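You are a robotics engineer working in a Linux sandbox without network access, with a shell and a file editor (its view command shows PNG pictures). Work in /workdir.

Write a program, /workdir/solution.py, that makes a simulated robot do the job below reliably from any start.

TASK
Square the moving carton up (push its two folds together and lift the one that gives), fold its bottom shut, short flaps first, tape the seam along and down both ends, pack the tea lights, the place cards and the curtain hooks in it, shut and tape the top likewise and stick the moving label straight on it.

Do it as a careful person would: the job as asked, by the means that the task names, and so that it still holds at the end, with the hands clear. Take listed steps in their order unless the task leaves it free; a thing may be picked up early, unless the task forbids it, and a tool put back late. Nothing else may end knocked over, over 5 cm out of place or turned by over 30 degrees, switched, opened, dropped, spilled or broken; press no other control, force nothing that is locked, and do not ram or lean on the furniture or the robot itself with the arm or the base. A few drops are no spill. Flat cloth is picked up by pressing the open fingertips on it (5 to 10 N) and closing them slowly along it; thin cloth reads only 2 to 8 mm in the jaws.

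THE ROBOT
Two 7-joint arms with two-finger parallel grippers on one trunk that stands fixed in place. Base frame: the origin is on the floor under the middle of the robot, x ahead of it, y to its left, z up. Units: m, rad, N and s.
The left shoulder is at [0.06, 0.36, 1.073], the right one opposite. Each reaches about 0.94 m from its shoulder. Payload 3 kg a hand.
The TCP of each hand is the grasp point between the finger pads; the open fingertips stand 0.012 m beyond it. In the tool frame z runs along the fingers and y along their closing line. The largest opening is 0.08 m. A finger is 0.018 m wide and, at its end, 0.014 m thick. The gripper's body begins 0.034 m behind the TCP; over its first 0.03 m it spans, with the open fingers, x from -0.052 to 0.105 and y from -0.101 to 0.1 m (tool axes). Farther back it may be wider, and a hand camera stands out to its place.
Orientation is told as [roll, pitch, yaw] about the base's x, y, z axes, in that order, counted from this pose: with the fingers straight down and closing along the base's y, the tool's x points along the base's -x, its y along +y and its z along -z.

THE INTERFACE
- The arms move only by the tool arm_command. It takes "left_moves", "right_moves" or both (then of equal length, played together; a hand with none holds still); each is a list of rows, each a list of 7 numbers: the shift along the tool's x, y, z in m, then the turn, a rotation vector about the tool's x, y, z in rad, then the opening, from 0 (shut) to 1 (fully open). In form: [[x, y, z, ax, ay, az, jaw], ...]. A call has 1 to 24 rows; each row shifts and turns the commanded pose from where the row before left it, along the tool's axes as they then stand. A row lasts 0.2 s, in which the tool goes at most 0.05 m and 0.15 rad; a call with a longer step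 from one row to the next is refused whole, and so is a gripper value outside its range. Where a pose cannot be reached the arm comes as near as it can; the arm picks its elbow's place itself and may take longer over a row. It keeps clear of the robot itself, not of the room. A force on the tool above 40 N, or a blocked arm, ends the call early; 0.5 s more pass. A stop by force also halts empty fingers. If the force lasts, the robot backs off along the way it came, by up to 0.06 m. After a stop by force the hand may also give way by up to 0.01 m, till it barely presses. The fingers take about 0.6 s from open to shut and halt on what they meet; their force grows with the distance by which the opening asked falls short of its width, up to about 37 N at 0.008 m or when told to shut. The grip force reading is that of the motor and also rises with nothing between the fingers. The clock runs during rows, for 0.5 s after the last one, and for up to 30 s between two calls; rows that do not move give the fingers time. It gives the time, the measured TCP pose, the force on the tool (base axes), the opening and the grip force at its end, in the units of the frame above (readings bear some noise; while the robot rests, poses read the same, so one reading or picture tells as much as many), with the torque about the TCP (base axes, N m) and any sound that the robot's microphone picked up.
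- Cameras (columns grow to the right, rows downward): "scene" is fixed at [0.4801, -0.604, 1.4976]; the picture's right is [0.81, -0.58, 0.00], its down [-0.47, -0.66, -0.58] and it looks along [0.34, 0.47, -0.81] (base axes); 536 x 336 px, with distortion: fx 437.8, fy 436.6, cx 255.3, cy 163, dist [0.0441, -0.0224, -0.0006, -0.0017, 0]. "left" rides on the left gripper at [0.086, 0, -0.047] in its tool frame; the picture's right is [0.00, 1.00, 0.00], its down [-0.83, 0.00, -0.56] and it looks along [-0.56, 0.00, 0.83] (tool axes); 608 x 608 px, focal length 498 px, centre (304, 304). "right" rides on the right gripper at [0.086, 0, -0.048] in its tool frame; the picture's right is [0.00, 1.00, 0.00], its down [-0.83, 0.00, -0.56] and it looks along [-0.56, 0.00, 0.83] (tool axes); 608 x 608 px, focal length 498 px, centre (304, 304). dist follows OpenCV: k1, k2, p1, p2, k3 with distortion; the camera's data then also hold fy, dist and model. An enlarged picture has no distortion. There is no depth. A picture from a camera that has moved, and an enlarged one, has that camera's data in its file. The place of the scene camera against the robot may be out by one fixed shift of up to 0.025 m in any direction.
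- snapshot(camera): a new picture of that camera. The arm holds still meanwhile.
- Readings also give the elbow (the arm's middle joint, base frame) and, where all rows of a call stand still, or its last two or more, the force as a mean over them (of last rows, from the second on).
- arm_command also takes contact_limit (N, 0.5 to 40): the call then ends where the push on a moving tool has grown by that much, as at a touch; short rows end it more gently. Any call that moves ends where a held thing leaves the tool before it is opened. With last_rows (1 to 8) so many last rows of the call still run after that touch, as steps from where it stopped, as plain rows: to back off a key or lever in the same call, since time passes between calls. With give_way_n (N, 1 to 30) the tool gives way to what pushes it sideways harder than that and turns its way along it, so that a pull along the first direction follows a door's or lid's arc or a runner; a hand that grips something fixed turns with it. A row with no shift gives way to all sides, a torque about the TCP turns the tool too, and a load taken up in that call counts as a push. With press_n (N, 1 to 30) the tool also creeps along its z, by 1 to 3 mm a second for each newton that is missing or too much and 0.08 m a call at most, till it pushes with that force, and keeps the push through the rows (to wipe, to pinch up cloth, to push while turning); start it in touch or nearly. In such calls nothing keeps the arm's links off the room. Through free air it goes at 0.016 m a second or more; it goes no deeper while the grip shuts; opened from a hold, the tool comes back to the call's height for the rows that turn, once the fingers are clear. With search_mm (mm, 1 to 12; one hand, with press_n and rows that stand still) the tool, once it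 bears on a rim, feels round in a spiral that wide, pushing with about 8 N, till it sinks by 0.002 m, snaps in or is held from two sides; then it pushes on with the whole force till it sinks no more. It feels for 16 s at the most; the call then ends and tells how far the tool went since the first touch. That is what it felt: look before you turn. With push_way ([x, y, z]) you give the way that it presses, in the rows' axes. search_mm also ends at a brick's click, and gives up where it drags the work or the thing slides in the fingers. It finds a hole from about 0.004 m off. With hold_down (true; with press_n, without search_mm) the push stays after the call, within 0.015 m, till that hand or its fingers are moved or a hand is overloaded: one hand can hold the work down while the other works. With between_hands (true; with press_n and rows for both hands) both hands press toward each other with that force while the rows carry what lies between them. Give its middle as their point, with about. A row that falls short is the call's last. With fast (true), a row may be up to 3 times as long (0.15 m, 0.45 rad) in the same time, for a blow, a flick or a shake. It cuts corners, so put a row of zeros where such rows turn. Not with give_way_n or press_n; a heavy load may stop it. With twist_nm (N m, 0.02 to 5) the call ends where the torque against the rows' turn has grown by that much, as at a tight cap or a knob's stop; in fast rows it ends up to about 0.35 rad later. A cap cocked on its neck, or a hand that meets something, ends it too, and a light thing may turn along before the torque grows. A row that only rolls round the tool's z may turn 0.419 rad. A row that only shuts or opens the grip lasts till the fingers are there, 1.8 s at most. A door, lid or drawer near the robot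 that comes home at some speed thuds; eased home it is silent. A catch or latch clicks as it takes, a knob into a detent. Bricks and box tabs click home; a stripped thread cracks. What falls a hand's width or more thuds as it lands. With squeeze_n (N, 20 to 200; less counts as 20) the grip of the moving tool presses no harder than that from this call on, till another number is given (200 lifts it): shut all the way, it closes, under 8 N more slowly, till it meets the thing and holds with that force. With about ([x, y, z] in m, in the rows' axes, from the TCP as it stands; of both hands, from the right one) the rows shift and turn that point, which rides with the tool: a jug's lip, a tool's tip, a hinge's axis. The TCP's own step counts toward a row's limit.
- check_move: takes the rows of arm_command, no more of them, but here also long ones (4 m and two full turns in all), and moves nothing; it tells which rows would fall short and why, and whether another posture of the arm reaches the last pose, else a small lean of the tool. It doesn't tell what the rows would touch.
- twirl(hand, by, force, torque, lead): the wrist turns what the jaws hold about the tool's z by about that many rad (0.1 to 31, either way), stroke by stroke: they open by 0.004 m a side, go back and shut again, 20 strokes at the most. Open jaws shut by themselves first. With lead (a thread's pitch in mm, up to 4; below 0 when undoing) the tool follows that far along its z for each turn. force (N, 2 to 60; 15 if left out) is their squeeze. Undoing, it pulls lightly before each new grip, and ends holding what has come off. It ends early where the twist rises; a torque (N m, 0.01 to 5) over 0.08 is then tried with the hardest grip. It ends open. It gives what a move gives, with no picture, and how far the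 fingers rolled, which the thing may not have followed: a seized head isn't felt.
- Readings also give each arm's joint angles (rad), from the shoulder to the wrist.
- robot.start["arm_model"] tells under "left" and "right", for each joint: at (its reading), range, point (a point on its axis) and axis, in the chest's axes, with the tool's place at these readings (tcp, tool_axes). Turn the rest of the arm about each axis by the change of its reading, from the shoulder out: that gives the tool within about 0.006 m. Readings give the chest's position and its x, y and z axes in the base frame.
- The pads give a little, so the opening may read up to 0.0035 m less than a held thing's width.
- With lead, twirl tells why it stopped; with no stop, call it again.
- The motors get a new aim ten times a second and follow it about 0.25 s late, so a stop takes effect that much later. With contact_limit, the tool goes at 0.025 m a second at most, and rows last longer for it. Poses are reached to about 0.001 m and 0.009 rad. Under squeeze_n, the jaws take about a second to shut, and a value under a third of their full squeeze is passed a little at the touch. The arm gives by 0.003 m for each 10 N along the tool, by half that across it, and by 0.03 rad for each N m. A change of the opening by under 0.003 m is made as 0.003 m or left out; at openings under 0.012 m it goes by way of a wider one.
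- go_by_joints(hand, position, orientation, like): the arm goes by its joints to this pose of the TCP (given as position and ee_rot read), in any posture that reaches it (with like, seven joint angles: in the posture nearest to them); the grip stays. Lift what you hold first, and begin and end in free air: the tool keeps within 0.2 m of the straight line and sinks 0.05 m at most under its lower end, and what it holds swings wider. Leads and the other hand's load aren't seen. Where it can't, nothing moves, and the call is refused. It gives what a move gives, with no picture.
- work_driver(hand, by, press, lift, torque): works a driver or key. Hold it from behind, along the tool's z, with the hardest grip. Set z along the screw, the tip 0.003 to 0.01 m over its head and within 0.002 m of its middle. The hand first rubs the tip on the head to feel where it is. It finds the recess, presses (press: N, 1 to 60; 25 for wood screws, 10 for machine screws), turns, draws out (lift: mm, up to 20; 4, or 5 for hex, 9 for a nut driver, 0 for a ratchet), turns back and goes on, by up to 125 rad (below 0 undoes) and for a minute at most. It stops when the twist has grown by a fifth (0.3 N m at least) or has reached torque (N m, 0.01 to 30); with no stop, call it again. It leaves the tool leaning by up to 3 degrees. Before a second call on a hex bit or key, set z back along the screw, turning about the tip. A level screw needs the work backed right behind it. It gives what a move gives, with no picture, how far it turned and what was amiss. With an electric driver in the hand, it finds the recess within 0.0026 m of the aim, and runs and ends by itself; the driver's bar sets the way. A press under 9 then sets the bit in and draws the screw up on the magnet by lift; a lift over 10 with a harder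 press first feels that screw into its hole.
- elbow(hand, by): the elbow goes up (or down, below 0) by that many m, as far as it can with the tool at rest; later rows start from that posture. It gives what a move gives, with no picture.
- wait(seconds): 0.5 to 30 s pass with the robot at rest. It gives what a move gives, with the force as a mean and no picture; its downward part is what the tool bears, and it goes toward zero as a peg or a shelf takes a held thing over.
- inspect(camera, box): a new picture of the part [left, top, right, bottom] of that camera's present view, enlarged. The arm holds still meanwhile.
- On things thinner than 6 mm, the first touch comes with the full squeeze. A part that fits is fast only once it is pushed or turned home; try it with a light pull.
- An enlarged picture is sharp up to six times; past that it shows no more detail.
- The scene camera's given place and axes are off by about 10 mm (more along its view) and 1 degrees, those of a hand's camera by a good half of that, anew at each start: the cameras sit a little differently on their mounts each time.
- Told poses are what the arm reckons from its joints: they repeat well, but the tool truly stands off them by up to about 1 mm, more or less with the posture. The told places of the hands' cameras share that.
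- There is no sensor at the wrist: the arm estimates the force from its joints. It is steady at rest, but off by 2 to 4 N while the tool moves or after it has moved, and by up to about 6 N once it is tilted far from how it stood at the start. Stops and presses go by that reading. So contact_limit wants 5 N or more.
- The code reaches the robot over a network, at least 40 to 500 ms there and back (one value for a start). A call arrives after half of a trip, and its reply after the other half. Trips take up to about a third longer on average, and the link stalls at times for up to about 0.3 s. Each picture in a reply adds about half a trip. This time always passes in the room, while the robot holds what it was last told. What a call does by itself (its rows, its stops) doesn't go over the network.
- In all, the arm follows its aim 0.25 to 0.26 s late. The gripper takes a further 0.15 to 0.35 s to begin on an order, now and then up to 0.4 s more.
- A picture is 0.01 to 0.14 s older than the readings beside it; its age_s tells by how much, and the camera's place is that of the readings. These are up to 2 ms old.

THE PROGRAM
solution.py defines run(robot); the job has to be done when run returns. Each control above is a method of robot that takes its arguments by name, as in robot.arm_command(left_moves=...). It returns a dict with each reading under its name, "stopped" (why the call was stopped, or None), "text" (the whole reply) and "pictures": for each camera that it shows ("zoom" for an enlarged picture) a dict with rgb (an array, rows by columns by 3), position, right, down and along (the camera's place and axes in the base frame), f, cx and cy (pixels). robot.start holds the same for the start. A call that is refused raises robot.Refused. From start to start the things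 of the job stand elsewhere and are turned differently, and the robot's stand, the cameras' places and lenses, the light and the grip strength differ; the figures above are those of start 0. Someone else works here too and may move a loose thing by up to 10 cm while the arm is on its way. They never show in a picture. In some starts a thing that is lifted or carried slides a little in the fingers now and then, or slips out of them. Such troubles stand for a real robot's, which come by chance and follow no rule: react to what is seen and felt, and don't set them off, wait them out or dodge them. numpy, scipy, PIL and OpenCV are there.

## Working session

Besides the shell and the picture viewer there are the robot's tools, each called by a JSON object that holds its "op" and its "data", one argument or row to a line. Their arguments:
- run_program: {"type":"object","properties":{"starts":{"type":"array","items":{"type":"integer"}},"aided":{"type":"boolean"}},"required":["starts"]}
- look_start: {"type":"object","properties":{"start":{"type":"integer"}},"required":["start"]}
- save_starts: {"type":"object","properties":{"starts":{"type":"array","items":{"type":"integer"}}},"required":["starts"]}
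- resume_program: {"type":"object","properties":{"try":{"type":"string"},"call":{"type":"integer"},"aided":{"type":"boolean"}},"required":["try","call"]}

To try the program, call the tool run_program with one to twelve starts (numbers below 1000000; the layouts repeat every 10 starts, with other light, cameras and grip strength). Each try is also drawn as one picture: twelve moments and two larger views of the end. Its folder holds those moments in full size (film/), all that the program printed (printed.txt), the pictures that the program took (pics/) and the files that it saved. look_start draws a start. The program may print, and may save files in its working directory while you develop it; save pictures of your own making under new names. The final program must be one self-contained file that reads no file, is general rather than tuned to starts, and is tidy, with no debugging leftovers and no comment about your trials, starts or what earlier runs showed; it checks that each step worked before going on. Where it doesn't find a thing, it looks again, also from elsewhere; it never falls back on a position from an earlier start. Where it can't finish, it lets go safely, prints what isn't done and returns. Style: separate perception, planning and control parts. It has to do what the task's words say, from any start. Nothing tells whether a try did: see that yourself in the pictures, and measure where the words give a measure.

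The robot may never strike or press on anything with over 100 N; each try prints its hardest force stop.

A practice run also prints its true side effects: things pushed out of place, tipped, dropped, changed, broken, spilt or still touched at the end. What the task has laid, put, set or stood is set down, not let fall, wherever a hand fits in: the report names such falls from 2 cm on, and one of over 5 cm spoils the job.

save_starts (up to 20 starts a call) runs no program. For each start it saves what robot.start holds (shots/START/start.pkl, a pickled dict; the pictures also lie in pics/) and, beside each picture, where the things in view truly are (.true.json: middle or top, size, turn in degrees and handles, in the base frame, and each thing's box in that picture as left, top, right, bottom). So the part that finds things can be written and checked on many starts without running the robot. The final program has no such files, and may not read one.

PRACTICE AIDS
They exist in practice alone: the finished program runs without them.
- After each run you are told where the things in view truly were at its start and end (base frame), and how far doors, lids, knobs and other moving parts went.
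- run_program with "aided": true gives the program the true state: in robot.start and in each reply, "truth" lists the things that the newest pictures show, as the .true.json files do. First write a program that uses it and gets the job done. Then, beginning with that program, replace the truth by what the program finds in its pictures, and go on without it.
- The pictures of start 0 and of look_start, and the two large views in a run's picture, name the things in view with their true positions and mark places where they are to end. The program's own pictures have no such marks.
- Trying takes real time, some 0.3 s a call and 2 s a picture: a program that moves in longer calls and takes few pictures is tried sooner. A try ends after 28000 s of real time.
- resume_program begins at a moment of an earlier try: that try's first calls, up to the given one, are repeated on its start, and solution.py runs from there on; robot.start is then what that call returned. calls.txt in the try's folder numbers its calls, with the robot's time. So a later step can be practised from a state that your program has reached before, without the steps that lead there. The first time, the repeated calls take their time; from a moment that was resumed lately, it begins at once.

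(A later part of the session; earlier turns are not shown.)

```bash
cd /workdir; ls; ls dev runs | head -100; cat dev/lib2.py dev/cf.py
```

```text
dev
pics
runs
shots
solution.py
start0
v
dev:
base0.py
cf.py
e1.py
e2.py
e3.py
kin.py
lay.py
lib1.py
lib2.py
mont.py
show.py
t1.py
t2.py
t3.py
t4.py
util.py

runs:
002_start9
003_start0
004_start0
005_start10
006_start10
007_start10
008_start10
009_start10
010_start10
011_start10
012_start10
013_start10
014_start0
015_start0
016_start0
017_start0
018_start0
019_start10
020_start10
021_start10
022_start10
023_start10
024_start10
025_start10
026_start10
027_start10
028_start10
029_start10
030_start10
031_start10
032_start10
033_start10
034_start10
035_start10
036_start10
037_start10
038_start10
039_start10
import numpy as np, cv2, math
from scipy.spatial.transform import Rotation as Rot
np.set_printoptions(precision=3,suppress=True,linewidth=170)
D=np.pi/180
X,Y,Z=np.eye(3)
R0=np.diag([-1.0,1.0,-1.0])
def V(*a): return np.array(a,float)
def unit(a): a=np.array(a,float); return a/np.linalg.norm(a)
def T(p=(0,0,0),R=None):
    M=np.eye(4); M[:3,3]=p
    if R is not None: M[:3,:3]=R
    return M
def tr(x=0,y=0,z=0): return T((x,y,z))
def turn(ax,deg): return T(R=Rot.from_rotvec(unit(ax)*deg*D).as_matrix())
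def rx(a): return turn(X,a)
def ry(a): return turn(Y,a)
def rz(a): return turn(Z,a)
inv=np.linalg.inv
def ap(M,p): return np.asarray(p,float)@M[:3,:3].T+M[:3,3]
def tool(p,z,y=None,x=None):
    z=unit(z)
    if y is not None:
        y=unit(np.array(y,float)-z*(np.array(y,float)@z)); x=np.cross(y,z)
    else:
        x=unit(np.array(x,float)-z*(np.array(x,float)@z)); y=np.cross(z,x)
    return T(p,np.array([x,y,z]).T)
CAM=T((0.086,0,-0.047),np.array([[0,1,0],[-0.8265,0,-0.563],[-0.563,0,0.8265]]).T)
def lookat(cam,tgt,up=(0,0,1)):
    d=unit(np.array(tgt)-np.array(cam)); dn=unit(np.array(up,float)-d*(np.array(up,float)@d))
    M=T(cam,np.array([np.cross(dn,d),dn,d]).T)@inv(CAM); U,_,W=np.linalg.svd(M[:3,:3]); M[:3,:3]=U@W
    return M
def ang(A,B): return Rot.from_matrix(A[:3,:3].T@B[:3,:3]).magnitude()/D
HANDS=('left','right')
class Arms:
    def __init__(s,robot):
        s.r=robot; s.last=robot.start
        s.jaw={h:(min(1,robot.start[h+'_finger_gap']/0.08) if robot.start[h+'_grasp_force']<8 else 0) for h in HANDS}
        s.truth={}; s.note(robot.start); s.cmd={h:s.pose(h) for h in HANDS}
    def note(s,r):
        for t in r.get('truth') or []: s.truth[t['name'].replace('moving carton ','')]=t
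    def pose(s,h): return T(s.last[h+'_position'],Rot.from_euler('xyz',s.last[h+'_ee_rot']).as_matrix()@R0)
    def rows(s,paths,v,w,keep,jaws):
        cur={h:(s.cmd[h] if keep else s.pose(h)) for h in paths}; rows={h:[] for h in paths}
        for k in range(max(len(p) for p in paths.values())):
            tg={}; n=1; j0={}
            for h,path in paths.items():
                M=path[min(k,len(path)-1)]; j0[h]=jaws[h]
                if isinstance(M,tuple): M,jaws[h]=M
                rv=Rot.from_matrix(cur[h][:3,:3].T@M[:3,:3]).as_rotvec()
                tg[h]=(M,rv); n=max(n,int(np.ceil(max(np.linalg.norm(M[:3,3]-cur[h][:3,3])/v,np.linalg.norm(rv)/w))))
            for h,(M,rv) in tg.items():
                Rc=cur[h][:3,:3]
                for i in range(n):
                    rows[h].append([float(x) for x in [*(Rc.T@(M[:3,3]-cur[h][:3,3])/n),*(rv/n),j0[h]+(jaws[h]-j0[h])*(i+1)/n]])
                    Rc=Rc@Rot.from_rotvec(rv/n).as_matrix()
                cur[h]=M
        return rows,cur
    def move(s,left=None,right=None,v=0.045,w=0.14,hold=0,quiet=False,keep=False,lj=None,rj=None,check=False,**kw):
        if lj is not None:
            s.jaw['left']=lj
            if left is None: left=s.cmd['left'] if keep else s.pose('left')
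        if rj is not None:
            s.jaw['right']=rj
            if right is None: right=s.cmd['right'] if keep else s.pose('right')
        paths={h:(p if isinstance(p,list) else [p]) for h,p in (('left',left),('right',right)) if p is not None}
        rows,cur=s.rows(paths,v,w,keep,s.jaw)
        for h in rows: rows[h]+=[[0,0,0,0,0,0,float(s.jaw[h])]]*hold
        N=len(next(iter(rows.values())))
        for i in range(0,N,24):
            part={h+'_moves':rows[h][i:i+24] for h in rows}
            if check: print('   CHECK',s.r.check_move(**part)['text'][:500])
            s.last=s.r.arm_command(**part,**kw)
            if s.last['stopped']: break
        for h in rows: s.cmd[h]=s.pose(h) if s.last['stopped'] else cur[h]
        s.report(cur,quiet)
        return s.last
    def report(s,cur,quiet=False):
        extra=[l for l in s.last['text'].split('\n') if not l.startswith(('left','right','chest','time','stops so far'))]
        if extra: print('   NOTE',[e[:130] for e in extra])
        for h in cur:
            M=s.pose(h); e=(M[:3,3]-cur[h][:3,3])*1000
            if not quiet or np.linalg.norm(e)>4 or ang(M,cur[h])>2:
                print('%.0f'%s.last['time'],h[0],M[:3,3],'e',np.round(e).astype(int),'%.1f°'%ang(M,cur[h]),'F',s.last[h+'_force'],'T',s.last[h+'_torque'],'g',s.last[h+'_finger_gap'],*(['q',np.round(s.last[h+'_joint angles'],1)] if ang(M,cur[h])>2 else []))
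    def joints(s,h,M,like=None):
        kw={} if like is None else {'like':[float(x) for x in like]}
        s.last=s.r.go_by_joints(hand=h,position=[float(x) for x in M[:3,3]],orientation=[float(x) for x in Rot.from_matrix(M[:3,:3]@R0).as_euler('xyz')],**kw)
        s.cmd[h]=M; s.report({h:M},True)
    def snap(s,*cams,show=('moving carton',)):
        seen={}
        for c in cams or ('scene',):
            r=s.r.snapshot(camera=c); s.note(r)
            seen.update({t['name'].replace('moving carton ',''):t for t in r.get('truth') or []})
        print('   SEE',' '.join('%s=%.0f'%(''.join(w[0] for w in k.split()),t['now']) for k,t in sorted(seen.items()) if 'now' in t),[(t['centre'],t['yaw'],t['tilt']) for k,t in seen.items() if k in show])
        return r
def cframe(A):
    """frame on the hinge plane of the upper face of the bottom-up carton, x along the long walls"""
    t=A.truth['moving carton']; e=rz(t['yaw']+180)[:3,0]; n=np.cross(e,Z)
    th=(A.truth['left wall']['now'] if 'left wall' in A.truth else 180-A.truth['back wall']['now'] if 'back wall' in A.truth else 90)*D
    c=V(*t['centre'])+0.082*(-e*np.cos(th)+n*np.sin(th)); c[2]=0.92
    return T(c,np.array([e,-n,Z]).T),th
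def fing(C,x,y,h,lean,cam,yaw=0):
    """fingertip middle at (x,y,h), jaws along the seam, wrist leaning to +y by lean, camera to side cam"""
    return C@tr(x,y,h)@rz(yaw)@rx(-lean)@tool((0,0,0),-Z,x=Y*cam)@tr(0,0,-0.012)
def gunpose(roller,psi,s):
    s=unit(s); w=np.cross(Z,s); hd=s*np.cos((psi-9.5)*D)+Z*np.sin((psi-9.5)*D)
    v=-hd; return T(roller,np.array([np.cross(v,w),v,w]).T)
GRIP=tool((-0.033,-0.186,0.0),-Z,x=-Y)
```

```bash
cd /workdir; cat dev/e3.py; cat dev/show.py; cat dev/util.py; cat dev/lay.py
```

```text
def run(robot):
    A=Arms(robot); A.snap('left')
    C,th=cframe(A); s=-C[:3,0]
    gp=lambda x,h,psi: gunpose(ap(C,(x,0,h)),psi,s)@GRIP
    A.move(left=tr(0,0,-0.009)@A.pose('left'),v=0.005,hold=2)
    for x,h in ((-0.121,-0.065),(-0.119,-0.065),(-0.119,-0.075),(-0.119,-0.05)):
        A.move(right=gp(x,h,35),v=0.005,hold=2)
    A.snap('left'); C,th=cframe(A)
    for x,psi in ((-0.122,45),(-0.122,55),(-0.122,60),(-0.123,65),(-0.124,70)):
        A.move(right=gp(x,-0.045,psi),v=0.005,hold=2,keep=True)
    A.snap('left'); C,th=cframe(A)
    for x in (-0.16,-0.18,-0.20,-0.22,-0.24): A.move(right=gp(x,-0.045,35),v=0.01,hold=2,keep=True)
    A.move(left=[tr(0,0,0.05)@A.pose('left'),lookat((0.46,0.0,0.98),(0.53,-0.23,0.87))],lj=1,quiet=True); A.snap('left')
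    A.move(left=lookat((0.72,0.0,1.05),(0.68,-0.25,0.9)),quiet=True); A.snap('left')
import sys,glob,os
from PIL import Image, ImageDraw
# usage: show.py size cols run item... ; item = picture number (hand pictures are turned upright), fN = film frame, 'all'
size,cols=int(sys.argv[1]),int(sys.argv[2]); run=sorted(glob.glob('/workdir/runs/%s*'%(sys.argv[3] if sys.argv[3]!='last' else '')))[-1]
fs=[]
for it in sys.argv[4:]:
    crop=None
    if ':' in it: it,c=it.split(':'); crop=[int(x) for x in c.split(',')]
    if it=='all': g=[f for f in sorted(glob.glob(run+'/pics/*.png')) if not os.path.basename(f).startswith('000')]
    elif it in('left','right','scene','zoom'): g=[f for f in sorted(glob.glob(run+'/pics/*_%s.png'%it)) if not os.path.basename(f).startswith('000')]
    elif it[0]=='f': g=glob.glob(run+'/film/%02d_*.png'%int(it[1:]))
    elif it[0]=='-': g=[sorted(glob.glob(run+'/pics/*.png'))[int(it)]]
    else: g=sorted(glob.glob(run+'/pics/%03d_*.png'%int(it)))
    fs+=[(f,crop) for f in g]
ims=[]
for f,crop in fs:
    im=Image.open(f).convert('RGB')
    if im.width==im.height: im=im.rotate(180)
    if crop: im=im.crop(crop)
    im=im.resize((size,int(size*im.height/im.width)),Image.LANCZOS); ImageDraw.Draw(im).text((3,3),os.path.basename(f)[:-4],fill=(0,255,255)); ims.append(im)
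rows=[ims[i:i+cols] for i in range(0,len(ims),cols)]
W=Image.new('RGB',(size*min(cols,len(ims)),sum(max(i.height for i in r) for r in rows))); y=0
for r in rows:
    for k,im in enumerate(r): W.paste(im,(k*size,y))
    y+=max(i.height for i in r)
W.save('/workdir/v/a.png'); print(run,W.size)
import numpy as np, cv2, json, pickle, glob
from PIL import Image
def loadpic(path):
    d=json.load(open(path[:-4]+'.json')); d={k:(np.array(v) if isinstance(v,list) else v) for k,v in d.items()}
    d['rgb']=np.array(Image.open(path).convert('RGB')); return d
def proj(p,X):
    X=np.atleast_2d(X)-p['position']; z=X@p['along']; x=X@p['right']/z; y=X@p['down']/z
    if 'dist' in p:
        k1,k2,p1,p2,k3=p['dist']; r2=x*x+y*y; f=1+k1*r2+k2*r2**2+k3*r2**3
        x,y=x*f+2*p1*x*y+p2*(r2+2*x*x), y*f+p1*(r2+2*y*y)+2*p2*x*y
    return np.c_[p['cx']+p['f']*x,p['cy']+p.get('fy',p['f'])*y]
def ortho(p,x0,x1,y0,y1,z,res=0.001):
    xs=np.arange(x1,x0,-res); ys=np.arange(y1,y0,-res)
    X,Y=np.meshgrid(xs,ys,indexing='ij')
    uv=proj(p,np.c_[X.ravel(),Y.ravel(),np.full(X.size,z)]).astype(np.float32)-0.5
    return cv2.remap(p['rgb'],uv[:,0].reshape(X.shape),uv[:,1].reshape(X.shape),cv2.INTER_CUBIC)
def grid(im,x1,y1,res,step):
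    im=im.copy()
    x=np.floor(x1/step)*step
    while (x1-x)/res<im.shape[0]:
        r=int(round((x1-x)/res)); im[r]=im[r]*0.6+np.array([0,100,100]); cv2.putText(im,'%.2f'%x,(0,r),0,0.35,(0,255,255),1); x-=step
    y=np.floor(y1/step)*step
    while (y1-y)/res<im.shape[1]:
        c=int(round((y1-y)/res)); im[:,c]=im[:,c]*0.6+np.array([0,100,100]); cv2.putText(im,'%.2f'%y,(c,10),0,0.35,(0,255,255),1); y-=step
    return im
import json,glob,numpy as np,pickle
def truth(k):
    out={}
    for f in glob.glob('/workdir/shots/%d/pics/*.true.json'%k):
        d=json.load(open(f))
        for t in (d if isinstance(d,list) else d.get('things',d)): out[t['name']]=t
    return out
def corners(t):
    a=np.radians(t['yaw']); R=np.array([[np.cos(a),-np.sin(a)],[np.sin(a),np.cos(a)]])
    return np.array([t['centre'][:2]+R@np.array([i*t['size'][0]/2,j*t['size'][1]/2]) for i in(-1,1) for j in(-1,1)])
if __name__=='__main__':
  for k in range(10):
    T=truth(k+10); T.update(truth(k)); s=pickle.load(open('/workdir/shots/%d/start.pkl'%k,'rb'))
    line='%d chest %s '%(k,np.round(s['chest position'],3))
    for n in ('moving carton','black felt board','tea lights','place cards','curtain hooks','moving label','red tape gun','carton leaflet'):
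        if n in T:
            t=T[n]; c=corners(t); line+='\n    %-14s (%.3f,%.3f) %4.0f  x %.3f..%.3f y %.3f..%.3f'%(n[-14:],*t['centre'][:2],t['yaw'],c[:,0].min(),c[:,0].max(),c[:,1].min(),c[:,1].max())
    print(line)
```

View /workdir/start0/pics/000_scene.png

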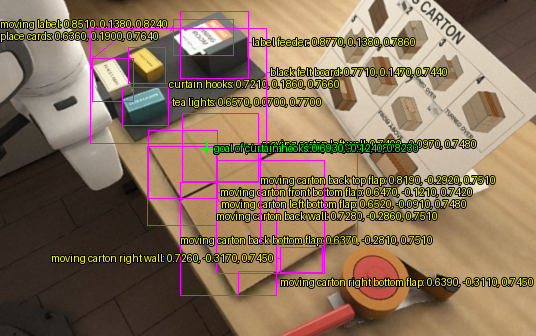

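```bash
cd /workdir; for n in 010 022 023 027 029 031 032 033 034 035 038; do echo "=== $n"; sed -n '/^def run/,$p' runs/${n}_*/solution.py; done
```

```text
=== 010
def run(robot):
    A=Arms(robot); c=A.truth['moving carton']; yaw=(c['yaw']+90)*D
    Q=rot(Z,yaw); o=V(*c['centre'][:2],0.74)
    P=lambda x,y,z: o+Q@V(x,y,z)
    A.move(left=(V(0.6,0.15,1.0),rpy(0,0,0),1),right=lookat([0.6,-0.25,1.06],[0.6,0.15,1.06]));A.snap('right')
    A.move(left=(V(0.6,0.15,1.0),rpy(0,0,-np.pi/2),1));A.snap('right')
    robot.inspect(camera='right',box=[204,150,404,350])
    A.move(left=(V(0.6,0.15,1.0),rpy(0,0,0),0));robot.inspect(camera='right',box=[154,150,404,400])
    RL=tool(Q@V(0.0,-np.tan(9*D),-1),x=Q@Y); RR=tool(Q@V(0,np.tan(12*D),-1),x=Q@Y)
    A.move(right=(V(0.6,-0.3,1.0),rpy(0,0,0)),quiet=True)
    A.move(left=(P(0,0.13,0.15),RL,0.6),right=(P(0,-0.29,0.15),RR,0.6),quiet=True)
    A.move(left=(P(0,0.124,0.03),RL),right=(P(0,-0.287,0.03),RR),quiet=True)
    zl,zr=0.014,0.019
    A.move(right=(P(0,-0.287,zr),RR),left=(P(0,0.124,zl),RL),v=0.01,quiet=True)
    A.move(right=(P(0,-0.265,zr),RR),left=(P(-0.003,0.104,zl),RL),v=0.003,keep=True)
    for z in (0.01,0.03,0.06,0.085):
        A.move(right=(P(0,-0.265,zr+z),RR),v=0.003,keep=True)
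        A.snap('right')
    A.snap('scene')
=== 022
def run(robot):
    A=Arms(robot); Q=rz(-4)
    a=ap(A.pose('left'),(-0.009,0,0.012)); c=ap(A.pose('right'),(0.009,0,0.012)); m=(a+c)/2
    def hands(m,L,el,ll,lr,roll=0,spin=0,e=1):
        F=T(m)@Q@ry(roll); u=V(0,-np.cos(el*D),np.sin(el*D))
        return (F@T(-u*L/2)@rx(-ll)@tool((0,0,0),-Z,x=Y)@tr(0.009*e,0,-0.012), F@T(u*L/2)@ry(-spin)@rx(lr)@tool((0,0,0),-Z,x=Y)@tr(-0.009*e,0,-0.012))
    def go(*specs,**kw):
        H=[hands(*s) for s in specs]
        A.move(left=[h[0] for h in H],right=[h[1] for h in H],keep=True,**kw)
    off=-0.006
    go((m,diag(38)+off,15,9,12),(m+Z*0.03,diag(42)+off,14,9,20),(m+Z*0.1,diag(46)+off,10,20,30),(m+Z*0.15,diag(52)+off,5,40,45),(m+Z*0.17,diag(60)+off,0,60,60),v=0.015,w=0.08,quiet=True)
    m=m+Z*0.17
    go((m,diag(80)+off,0,88,88),v=0.01,hold=3); A.move(rj=0,keep=True,hold=3); A.snap('scene')
    go((m,diag(84)+off,0,88,88,40,10),(m+V(-0.04,0,-0.02),diag(88)+off,0,88,88,70,20),v=0.02,w=0.1); A.snap('scene')
    m=V(m[0]-0.05,m[1],0.872)
    go((m+Z*0.03,diag(90)+off,0,88,88,90,28),(m,diag(90)+off,0,88,88,90,28),v=0.01,w=0.1); A.snap('scene')
    for th in (130,145,155):
        go((m,diag(th)+0.003,0,88,88,90,28),v=0.008,hold=3); A.snap('scene')
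    go((m,diag(90)+0.04,0,88,88,90,28),v=0.01,hold=5); A.snap('scene')
    robot.wait(seconds=20); A.snap('scene')
=== 023
def run(robot):
    A=Arms(robot)
    A.move(left=tr(0,0.01,0.22)@A.pose('left'),quiet=True); A.move(right=[tr(0,-0.02,0.0)@A.pose('right')@rz(-30),tr(0,-0.02,0.22)@A.pose('right')@rz(-50)],quiet=True)
    A.move(left=lookat((0.52,0.0,1.22),(0.69,-0.19,0.92)),right=tool((0.66,-0.36,1.1),-Z,x=-X),quiet=True)
    A.snap('scene','left')
    C,th=cframe(A)
    G=C@tool((-0.08*np.cos(th),-0.08*np.sin(th),0.069),-Z,x=-X)
    A.move(right=[tr(0,0,0.08)@G,G],rj=0.5,quiet=True); A.move(rj=0,hold=2,quiet=True)
    C2=tr(0.69,-0.19,0.92)@rz(-8)
    g=inv(C)@G; y0=np.arctan2(C[1,0],C[0,0])/D
    A.move(right=[T(C[:3,3]+(C2[:3,3]-C[:3,3])*u)@rz(y0+(-8-y0)*u)@g for u in np.linspace(0,1,8)],v=0.015,w=0.08,hold=2,quiet=True)
    A.move(rj=0.5,hold=2,quiet=True); A.move(right=tr(0,0,0.1)@A.cmd['right'],quiet=True)
    A.snap('left')
    for sg in (1,):
        C,th=cframe(A)
        P=lambda s,h,y=0.0,lean=0: fing(C,sg*(0.11-s),y,h,-lean,1)
        A.move(right=[P(0,0.11),P(0,0.088)],rj=0,quiet=True)
        for h in (0.080,0.078,0.076): A.move(right=P(0,h),v=0.004,hold=3,keep=True)
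        for a in (15,30,45):
            A.move(right=[P(0.078*np.sin(b*D),0.078*np.cos(b*D)-0.002+0.002*np.sin(b*D)) for b in (a-10,a-5,a)],v=0.008,hold=2,keep=True); A.snap('left')
=== 027
def run(robot):
    A=Arms(robot); A.snap('left')
    C,th=cframe(A)
    A.move(left=tool((0.6,0.2,1.1),-Z,x=-X),quiet=True)
    sg=-1
    P=lambda s,h: fing(C,sg*(0.111-s),0,h+0.004,-25,1)
    arc=lambda b: P(0.078*np.sin(b*D),0.078*np.cos(b*D)+0.002*np.sin(b*D))
    A.move(right=[P(0.2,0.11),P(0,0.11),P(0,0.087)],quiet=True); A.move(right=[arc(b) for b in range(0,101,5)],v=0.01,keep=True,hold=10); A.snap('right')
    A.move(right=[P(0.08,0.03),P(0.08,0.07),P(0.11,0.085)],quiet=True); A.move(rj=1,hold=2,quiet=True); A.snap('right')
    C,th=cframe(A)
    A.move(right=P(0.111,-0.007),v=0.01,hold=2); A.snap('right')
    C,th=cframe(A)
    Lp=lambda r,b,lean=80: fing(C,-0.04,0.083-r*np.sin(b*D)+0.002*np.cos(b*D),0.002+r*np.cos(b*D)+0.011*np.sin(b*D),lean,1)
    A.move(left=[tr(0,0.08,0.12)@Lp(0.05,0),tr(0,0.02,0)@Lp(0.05,0)],lj=0)
    for a in (15,30,45):
        A.move(left=[Lp(0.05,b) for b in (a-15,a-10,a-5,a)],v=0.008,hold=2,keep=True); A.snap('right')
        if A.last['stopped']: break
    A.snap('scene')
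=== 029
def run(robot):
    A=Arms(robot); A.snap('right')
    C,th=cframe(A)
    A.move(right=fing(C,0,-0.004,0.07,-27,1),v=0.02,quiet=True)
    A.move(right=fing(C,0,-0.004,-0.001,-27,1),v=0.01,hold=2); A.snap('right')
    C,th=cframe(A)
    Lp=lambda r,b,lean=80: fing(C,0,0.083-r*np.sin(b*D)+0.002*np.cos(b*D),0.002+r*np.cos(b*D)+0.011*np.sin(b*D),lean,1)
    rr=lambda b: 0.074-0.019*min(b,45)/45
    A.move(left=[tr(0,0.08,0.12)@Lp(0.074,0),tr(0,0.02,0)@Lp(0.074,0)],lj=0)
    for a in (15,30,45):
        A.move(left=[Lp(rr(b),b) for b in (a-15,a-10,a-5,a)],v=0.008,hold=2,keep=True); A.snap('right')
        if A.last['stopped']: return
    A.move(right=[fing(C,0,-0.015,0.03,-27,1),fing(C,0,-0.03,0.10,-27,1)],v=0.02); A.snap('right')
    C,th=cframe(A)
    A.move(left=[Lp(r,b,l) for r,b,l in ((0.055,55,75),(0.055,70,65),(0.055,88,55))],v=0.008,hold=2,keep=True); A.snap('right')
=== 031
def run(robot):
    A=Arms(robot); A.snap('right')
    C,th=cframe(A)
    Lp=lambda r,b,lean=80: fing(C,0,0.083-r*np.sin(b*D)+0.002*np.cos(b*D),0.002+r*np.cos(b*D)+0.009*np.sin(b*D),lean,1)
    for r,b,l in ((0.052,60,80),(0.048,75,77),(0.046,85,75)):
        A.move(left=Lp(r,b,l),v=0.008,hold=2); A.snap('right')
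    A.move(right=[fing(C,0,-0.015,0.03,-27,1),fing(C,0,-0.03,0.12,-27,1)],v=0.02); A.snap('right')
    C,th=cframe(A)
    Rp=lambda r,b,lean=-80: fing(C,0,-0.083+r*np.sin(b*D)-0.002*np.cos(b*D),0.002+r*np.cos(b*D)+0.009*np.sin(b*D),lean,1)
    A.move(right=[fing(C,0,-0.11,0.12,-50,1),Rp(0.074,-18)],rj=0)
    A.move(right=[Rp(0.074-0.028*b/88,b,-80+b/5) for b in range(0,89,8)],v=0.01,hold=2); A.snap('right')
    A.move(right=[Rp(0.055,55),Rp(0.07,30),fing(C,0,-0.15,0.15,-45,1)],left=[Lp(0.055,55),Lp(0.07,30),fing(C,0,0.15,0.15,45,1)],v=0.02); A.snap('right','left')
=== 032
def run(robot):
    A=Arms(robot); A.snap('left')
    C,th=cframe(A)
    G=tr(0.654,-0.504,0.769)@rz(-11-90)@tr(0.04,0.238,0)
    g=G@GRIP
    A.move(right=[tr(0,0,0.25)@g,tr(0,0,0.05)@g],rj=0.8,quiet=True); A.move(right=g,v=0.02,quiet=True); A.move(rj=0,hold=4)
    A.move(right=tr(0,0,0.03)@g,v=0.004,hold=2); A.snap('right',show=('red tape gun',))
    A.move(right=tr(0,0,0.3)@g,v=0.02,hold=2); A.snap('right',show=('red tape gun',))
    print(A.truth['red tape gun'], ap(A.pose('right')@inv(GRIP),(-0.04,-0.238,0)))
    H=lambda h: C@tool((-0.075,0,h+0.012),-Z,x=-X)
    A.move(left=[H(0.13),H(0.075)],lj=0.7,quiet=True)
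    A.move(left=H(0.04),lj=0.5,v=0.01,quiet=True); A.move(left=H(0.002),lj=0.35,v=0.01,hold=2); A.snap('left')
    C,th=cframe(A); s=-C[:3,0]
    gp=lambda x,h,psi: gunpose(ap(C,(x,0,h)),psi,s)@GRIP
    A.move(right=[tr(0,-0.2,0)@gp(0.15,0.05,40),tr(0,-0.1,0)@gp(0.15,0.05,97),gp(0.145,0.05,97),gp(0.14,-0.04,97)],w=0.1,v=0.03); A.snap('left','right','scene',show=('red tape gun','moving carton'))
    print(A.truth['red tape gun'], ap(A.pose('right')@inv(GRIP),(-0.04,-0.238,0)))
=== 033
def run(robot):
    A=Arms(robot); A.snap('left')
    C,th=cframe(A)
    H=lambda h: C@tr(-0.08,0,h+0.004)@ry(-25)@tool((0,0,0.012),-Z,x=-X)
    A.move(left=[tr(0,0.08,0)@H(0.11),H(0.09),H(0.06)],lj=1,quiet=True)
    A.move(left=[(H(0.004+0.067*np.cos(b*D)),(0.083-0.067*np.sin(b*D))*2/0.08) for b in range(42,95,8)],v=0.005,hold=2); A.snap('left')
    C,th=cframe(A); s=-C[:3,0]
    gp=lambda x,h,psi: gunpose(ap(C,(x,0,h)),psi,s)@GRIP
    A.move(right=[tr(0,-0.2,0)@gp(0.15,0.05,40),tr(0,-0.1,0)@gp(0.15,0.05,97),gp(0.145,0.05,97),gp(0.135,-0.04,97)],w=0.1,v=0.03,hold=3); A.snap('right',show=('red tape gun','moving carton'))
    for x in (0.128,0.125,0.122,0.119):
        A.move(right=gp(x,-0.04,97),v=0.003,hold=3,keep=True)
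    A.snap('right','left',show=('red tape gun','moving carton'))
    for h in (-0.025,-0.008):
        A.move(right=gp(0.119,h,97),v=0.003,hold=3,keep=True)
    A.snap('right','left',show=('red tape gun','moving carton'))
    print([t for k,t in A.truth.items() if 'tape' in k])
=== 034
def run(robot):
    A=Arms(robot); A.snap('left')
    C,th=cframe(A); s=-C[:3,0]
    A.move(left=tr(0,0,-0.01)@A.pose('left'),v=0.003,hold=3)
    gp=lambda x,h,psi: gunpose(ap(C,(x,0,h)),psi,s)@GRIP
    S=('red tape gun','moving carton')
    for x in (0.116,0.112,0.108):
        A.move(right=gp(x,-0.04,97),v=0.003,hold=3)
    A.snap('left',show=S)
    for x,h in ((0.108,-0.025),(0.108,-0.005),(0.108,0.008),(0.10,0.012),(0.08,0.012),(0.06,0.012)):
        A.move(right=gp(x,h,97),v=0.003,hold=3,keep=True); A.snap('left',show=S)
    A.move(left=tr(-0.05,0.1,0.12)@A.pose('left'),v=0.02); A.snap('left')
    A.move(left=lookat((0.80,-0.05,1.02),(0.75,-0.26,0.92))); A.snap('left')
    print([t for k,t in A.truth.items() if 'tape' in k])
=== 035
def run(robot):
    A=Arms(robot); A.snap('left')
    C,th=cframe(A); s=-C[:3,0]
    gp=lambda x,h,psi: gunpose(ap(C,(x,0,h)),psi,s)@GRIP
    S=('red tape gun','moving carton')
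    A.move(right=gp(0.06,0.008,97),v=0.003,hold=3)
    A.move(left=[tr(0,0,0.03)@A.pose('left'),tr(-0.02,0.15,0.08)@A.pose('left'),lookat((0.66,-0.03,1.06),(0.68,-0.25,0.92))],v=0.03,lj=1); A.snap('left')
    for x,psi in ((0.04,97),(0.02,90),(-0.02,70),(-0.07,45)):
        A.move(right=gp(x,0.008,psi),v=0.005,hold=3,keep=True); A.snap('left')
    A.move(right=gp(-0.07,0.03,45),v=0.005,hold=3); A.snap('left')
    A.move(right=gp(-0.09,0.08,45),v=0.005,hold=3); A.snap('left')
    print([t for k,t in A.truth.items() if 'tape' in k])
=== 038
def run(robot):
    A=Arms(robot); A.snap('left')
    C,th=cframe(A); s=-C[:3,0]
    gp=lambda x,h,psi: gunpose(ap(C,(x,0,h)),psi,s)@GRIP
    A.move(right=gp(-0.108,0.012,35),v=0.005,hold=2)
    A.move(right=[gp(-0.122,0.012,35),gp(-0.132,0.003,35),gp(-0.132,-0.008,35)],v=0.005,hold=2,keep=True)
    for x,h in ((-0.127,-0.008),(-0.125,-0.008),(-0.123,-0.008),(-0.122,-0.03),(-0.121,-0.05),(-0.12,-0.065)):
        A.move(right=gp(x,h,35),v=0.005,hold=2,keep=True)
    A.snap('scene')
    for x,psi in ((-0.121,45),(-0.122,52),(-0.124,58),(-0.127,64),(-0.131,70),(-0.135,76)):
        A.move(right=gp(x,-0.065,psi),v=0.005,hold=2,keep=True)
    A.snap('scene')
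    for x in (-0.145,-0.155,-0.17): A.move(right=gp(x,-0.065,70),v=0.01,hold=2,keep=True)
    A.move(left=[tr(0,0,0.05)@A.pose('left'),lookat((0.46,0.0,0.98),(0.53,-0.23,0.87))],lj=1,quiet=True); A.snap('left')
```

```bash
cd /workdir; python3 dev/lay.py; cat shots/0/pics/*scene*.true.json | head -c 3500
```

```text
0 chest [-0.     0.     1.073] 
    moving carton  (0.738,-0.127)  -94  x 0.680..0.796 y -0.240..-0.014
    ack felt board (0.771,0.147)  -89  x 0.594..0.948 y 0.014..0.280
    tea lights     (0.657,0.070)   -7  x 0.614..0.700 y 0.044..0.096
    place cards    (0.636,0.190)  -93  x 0.608..0.664 y 0.141..0.239
    curtain hooks  (0.721,0.186)  -84  x 0.695..0.747 y 0.146..0.226
    moving label   (0.851,0.138)  -89  x 0.793..0.909 y 0.099..0.177
    red tape gun   (0.749,-0.506)  -11  x 0.586..0.912 y -0.597..-0.415
1 chest [-0.     0.     1.073] 
    moving carton  (0.736,-0.140)  -93  x 0.680..0.792 y -0.252..-0.028
    ack felt board (0.783,0.133)  -88  x 0.604..0.962 y -0.003..0.269
    tea lights     (0.671,0.053)   -6  x 0.628..0.714 y 0.028..0.078
    place cards    (0.647,0.172)  -92  x 0.619..0.675 y 0.124..0.220
    curtain hooks  (0.732,0.171)  -83  x 0.705..0.759 y 0.131..0.211
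    moving label   (0.864,0.126)  -88  x 0.806..0.922 y 0.086..0.166
2 chest [-0.    -0.     1.073] 
    moving carton  (0.755,-0.230)  -90  x 0.705..0.805 y -0.340..-0.120
    ack felt board (0.765,0.045)  -90  x 0.590..0.940 y -0.085..0.175
    tea lights     (0.650,-0.030)   -8  x 0.606..0.694 y -0.057..-0.003
    place cards    (0.630,0.090)  -94  x 0.601..0.659 y 0.041..0.139
    curtain hooks  (0.715,0.085)  -85  x 0.689..0.741 y 0.046..0.124
    moving label   (0.845,0.035)  -90  x 0.788..0.902 y -0.003..0.073
3 chest [-0.    -0.     1.073] 
    moving carton  (0.714,-0.177)  -83  x 0.650..0.778 y -0.292..-0.062
    ack felt board (0.784,0.145)  -94  x 0.600..0.968 y 0.003..0.287
    tea lights     (0.664,0.078)  -12  x 0.620..0.708 y 0.049..0.107
    place cards    (0.652,0.200)  -98  x 0.620..0.684 y 0.149..0.251
    curtain hooks  (0.736,0.189)  -89  x 0.713..0.759 y 0.151..0.227
    moving label   (0.863,0.131)  -94  x 0.803..0.923 y 0.089..0.173
4 chest [-0.     0.     1.073] 
    moving carton  (0.796,-0.275)  -94  x 0.738..0.854 y -0.388..-0.162
    ack felt board (0.812,-0.001)  -85  x 0.626..0.998 y -0.146..0.144
    tea lights     (0.705,-0.087)   -3  x 0.663..0.747 y -0.110..-0.064
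    place cards    (0.674,0.031)  -89  x 0.647..0.701 y -0.017..0.079
    curtain hooks  (0.759,0.034)  -80  x 0.730..0.788 y -0.007..0.075
    moving label   (0.893,-0.003)  -85  x 0.833..0.953 y -0.046..0.040
5 chest [0.    0.    1.073] 
    moving carton  (0.721,-0.081)  -79  x 0.650..0.792 y -0.199..0.037
    ack felt board (0.792,0.194)  -87  x 0.610..0.974 y 0.055..0.333
    tea lights     (0.681,0.113)   -5  x 0.638..0.724 y 0.089..0.137
    place cards    (0.655,0.232)  -91  x 0.628..0.682 y 0.184..0.280
    curtain hooks  (0.740,0.231)  -82  x 0.712..0.768 y 0.191..0.271
    moving label   (0.872,0.188)  -87  x 0.813..0.931 y 0.147..0.229
6 chest [0.    0.    1.073] 
    moving carton  (0.717,-0.151)  -67  x 0.628..0.806 y -0.272..-0.030
    ack felt board (0.779,0.138)  -87  x 0.597..0.961 y -0.001..0.277
    tea lights     (0.668,0.057)   -5  x 0.625..0.711 y 0.033..0.081
    place cards    (0.642,0.176)  -91  x 0.615..0.669 y 0.128..0.224
    curtain hooks  (0.727,0.175)  -82  x 0.699..0.755 y 0.135..0.215
    moving label   (0.859,0.132)  -87  x 0.800..0.918 y 0.091..0.173
7 chest [0.    0.    1.073] 
    moving carton  (0.733,-0.237)  -98  x 0.668..0.798 y -0.353..-0.121
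    ack felt board (0.770,0.049)  -86  x 0.586..0.954 y -0.093..0.191
    tea lights     (0.660,-0.034)   -4  x 0.618..0.702 y -0.058..-0.010
    place cards    (0.632,0.085)  -90  x 0.606..0.658 y 0.038..0.133
    curtain hooks  (0.718,0.085)  -81  x 0.690..0.746 y 0.044..0.126
    moving label   (0.851,0.044)  -86  x 0.791..0.911 y 0.002..0.086
    red tape gun   (0.749,-0.611)   22  x 0.583..0.915 y -0.726..-0.496
8 chest [0.    0.    1.073] 
    moving carton  (0.710,-0.218)  -95  x 0.650..0.770 y -0.332..-0.104
    ack felt board (0.749,0.097)  -89  x 0.572..0.926 y -0.036..0.230
    tea lights     (0.635,0.021)   -7  x 0.592..0.678 y -0.005..0.047
    place cards    (0.614,0.141)  -93  x 0.586..0.642 y 0.092..0.190
    curtain hooks  (0.699,0.137)  -84  x 0.673..0.725 y 0.097..0.177
    moving label   (0.830,0.088)  -89  x 0.772..0.888 y 0.049..0.127
    red tape gun   (0.766,-0.577)   -6  x 0.607..0.925 y -0.655..-0.499
9 chest [0.    0.    1.073] 
    moving carton  (0.725,-0.131)  -89  x 0.673..0.777 y -0.242..-0.020
    ack felt board (0.768,0.135)  -87  x 0.586..0.950 y -0.004..0.274
    tea lights     (0.657,0.054)   -5  x 0.614..0.700 y 0.030..0.078
    place cards    (0.631,0.172)  -91  x 0.604..0.658 y 0.124..0.220
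    curtain hooks  (0.716,0.172)  -82  x 0.688..0.744 y 0.132..0.212
    moving label   (0.848,0.129)  -87  x 0.789..0.907 y 0.088..0.170
    red tape gun   (0.770,-0.477)   13  x 0.606..0.934 y -0.572..-0.382
{"time_s": 0.0, "things": [{"name": "moving carton", "centre": [0.738, -0.127, 0.742], "size": [0.22, 0.101, 0.004], "yaw": -94.0, "tilt": 0, "foot_top_z": [0.74, 0.743]}, {"name": "tea lights", "centre": [0.657, 0.07, 0.77], "size": [0.082, 0.042, 0.042], "yaw": -7.0, "tilt": 0, "foot_top_z": [0.749, 0.791], "box": [122, 87, 168, 125]}, {"name": "moving carton inside", "top": [0.693, -0.124, 0.823], "size": [0.208, 0.148], "yaw": -94.0}, {"name": "place cards", "centre": [0.636, 0.19, 0.764], "size": [0.095, 0.052, 0.03], "yaw": -93.0, "tilt": 0, "foot_top_z": [0.749, 0.779], "box": [92, 58, 133, 101]}, {"name": "curtain hooks", "centre": [0.721, 0.186, 0.766], "size": [0.075, 0.045, 0.034], "yaw": -84.0, "tilt": 0, "foot_top_z": [0.749, 0.783], "box": [128, 47, 165, 83]}, {"name": "moving label", "centre": [0.851, 0.138, 0.824], "size": [0.076, 0.114, 0.0], "yaw": -89.0, "tilt": 0, "foot_top_z": [0.823, 0.825], "box": [173, 19, 233, 55]}, {"name": "moving carton back bottom flap", "centre": [0.637, -0.281, 0.751], "handles": [[0.602, -0.314, 0.751]], "moves": "turns", "axis": [-0.06, -1.0, 0.0], "pivot": [0.677, -0.283, 0.751], "now": 0.0, "shut_open": [90.0, 0.0], "box": [180, 182, 276, 295]}, {"name": "moving carton front bottom flap", "centre": [0.647, -0.121, 0.742], "handles": [[0.617, -0.084, 0.742]], "moves": "turns", "axis": [0.06, 1.0, 0.0], "pivot": [0.687, -0.124, 0.742], "now": 0.0, "shut_open": [90.0, 0.0], "box": [147, 146, 216, 225]}, {"name": "moving carton left bottom flap", "centre": [0.652, -0.091, 0.748], "handles": [[0.619, -0.115, 0.749]], "moves":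 "turns", "axis": [-0.06, -1.0, 0.03], "pivot": [0.693, -0.094, 0.748], "now": 0.0, "shut_open": [90.0, 0.0], "box": [148, 130, 217, 198]}, {"name": "moving carton right bottom flap", "centre": [0.639, -0.311, 0.745], "handles": [[0.608, -0.283, 0.744]], "moves": "turns", "axis": [0.06, 1.0, -0.03], "pivot": [0.679, -0.314, 0.745], "now": -0.0, "shut_open": [90.0, 0.0], "box": [238, 271, 276, 295]}, {"name": "moving carton back wall", "centre": [0.728, -0.286, 0.751], "moves": "turns", "axis": [-1.0, 0.06, 0.0], "pivot": [0.721, -0.396, 0.749], "now": 178.0, "shut_open": [90.0, 0.0], "box": [216, 160, 324, 273]}, {"name": "moving carton left wall", "centre": [0.74, -0.097, 0.748], "moves": "turns", "axis": [-1.0, 0.06, 0.0], "pivot": [0.735, -0.177, 0.749], "now": 2.0, "shut_open": [90.0, 0.0], "box": [182, 113, 258, 181]}, {"name": "moving carton right wall", "centre": [0.726, -0.317, 0.745], "moves": "turns", "axis": [-1.0, 0.06, 0.0], "pivot": [0.731, -0.237, 0.743], "now": 2.0, "shut_open": [90.0, 0.0], "box": [280, 247, 322, 272]}, {"name": "black felt board", "centre": [0.771, 0.147, 0.744], "size": [0.26, 0.35, 0.009], "yaw": -89.0, "tilt": 0, "foot_top_z": [0.74, 0.749], "box": [90, 28, 266, 143]}, {"name": "label feeder", "centre": [0.877, 0.138, 0.786], "size": [0.12, 0.118, 0.075], "yaw": -89.0, "tilt": 0, "foot_top_z": [0.749, 0.824], "box": [180, 11, 248, 78]}, {"name": "moving carton back top flap", "centre": [0.819, -0.292, 0.751], "handles": [[0.851, -0.294, 0.751]], "moves": "turns", "axis": [0.06, 1.0, 0.0], "pivot": [0.778, -0.29, 0.751], "now": 0.0, "shut_open": [90.0, 0.0], "box": [260, 145, 357, 243]}]}
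```

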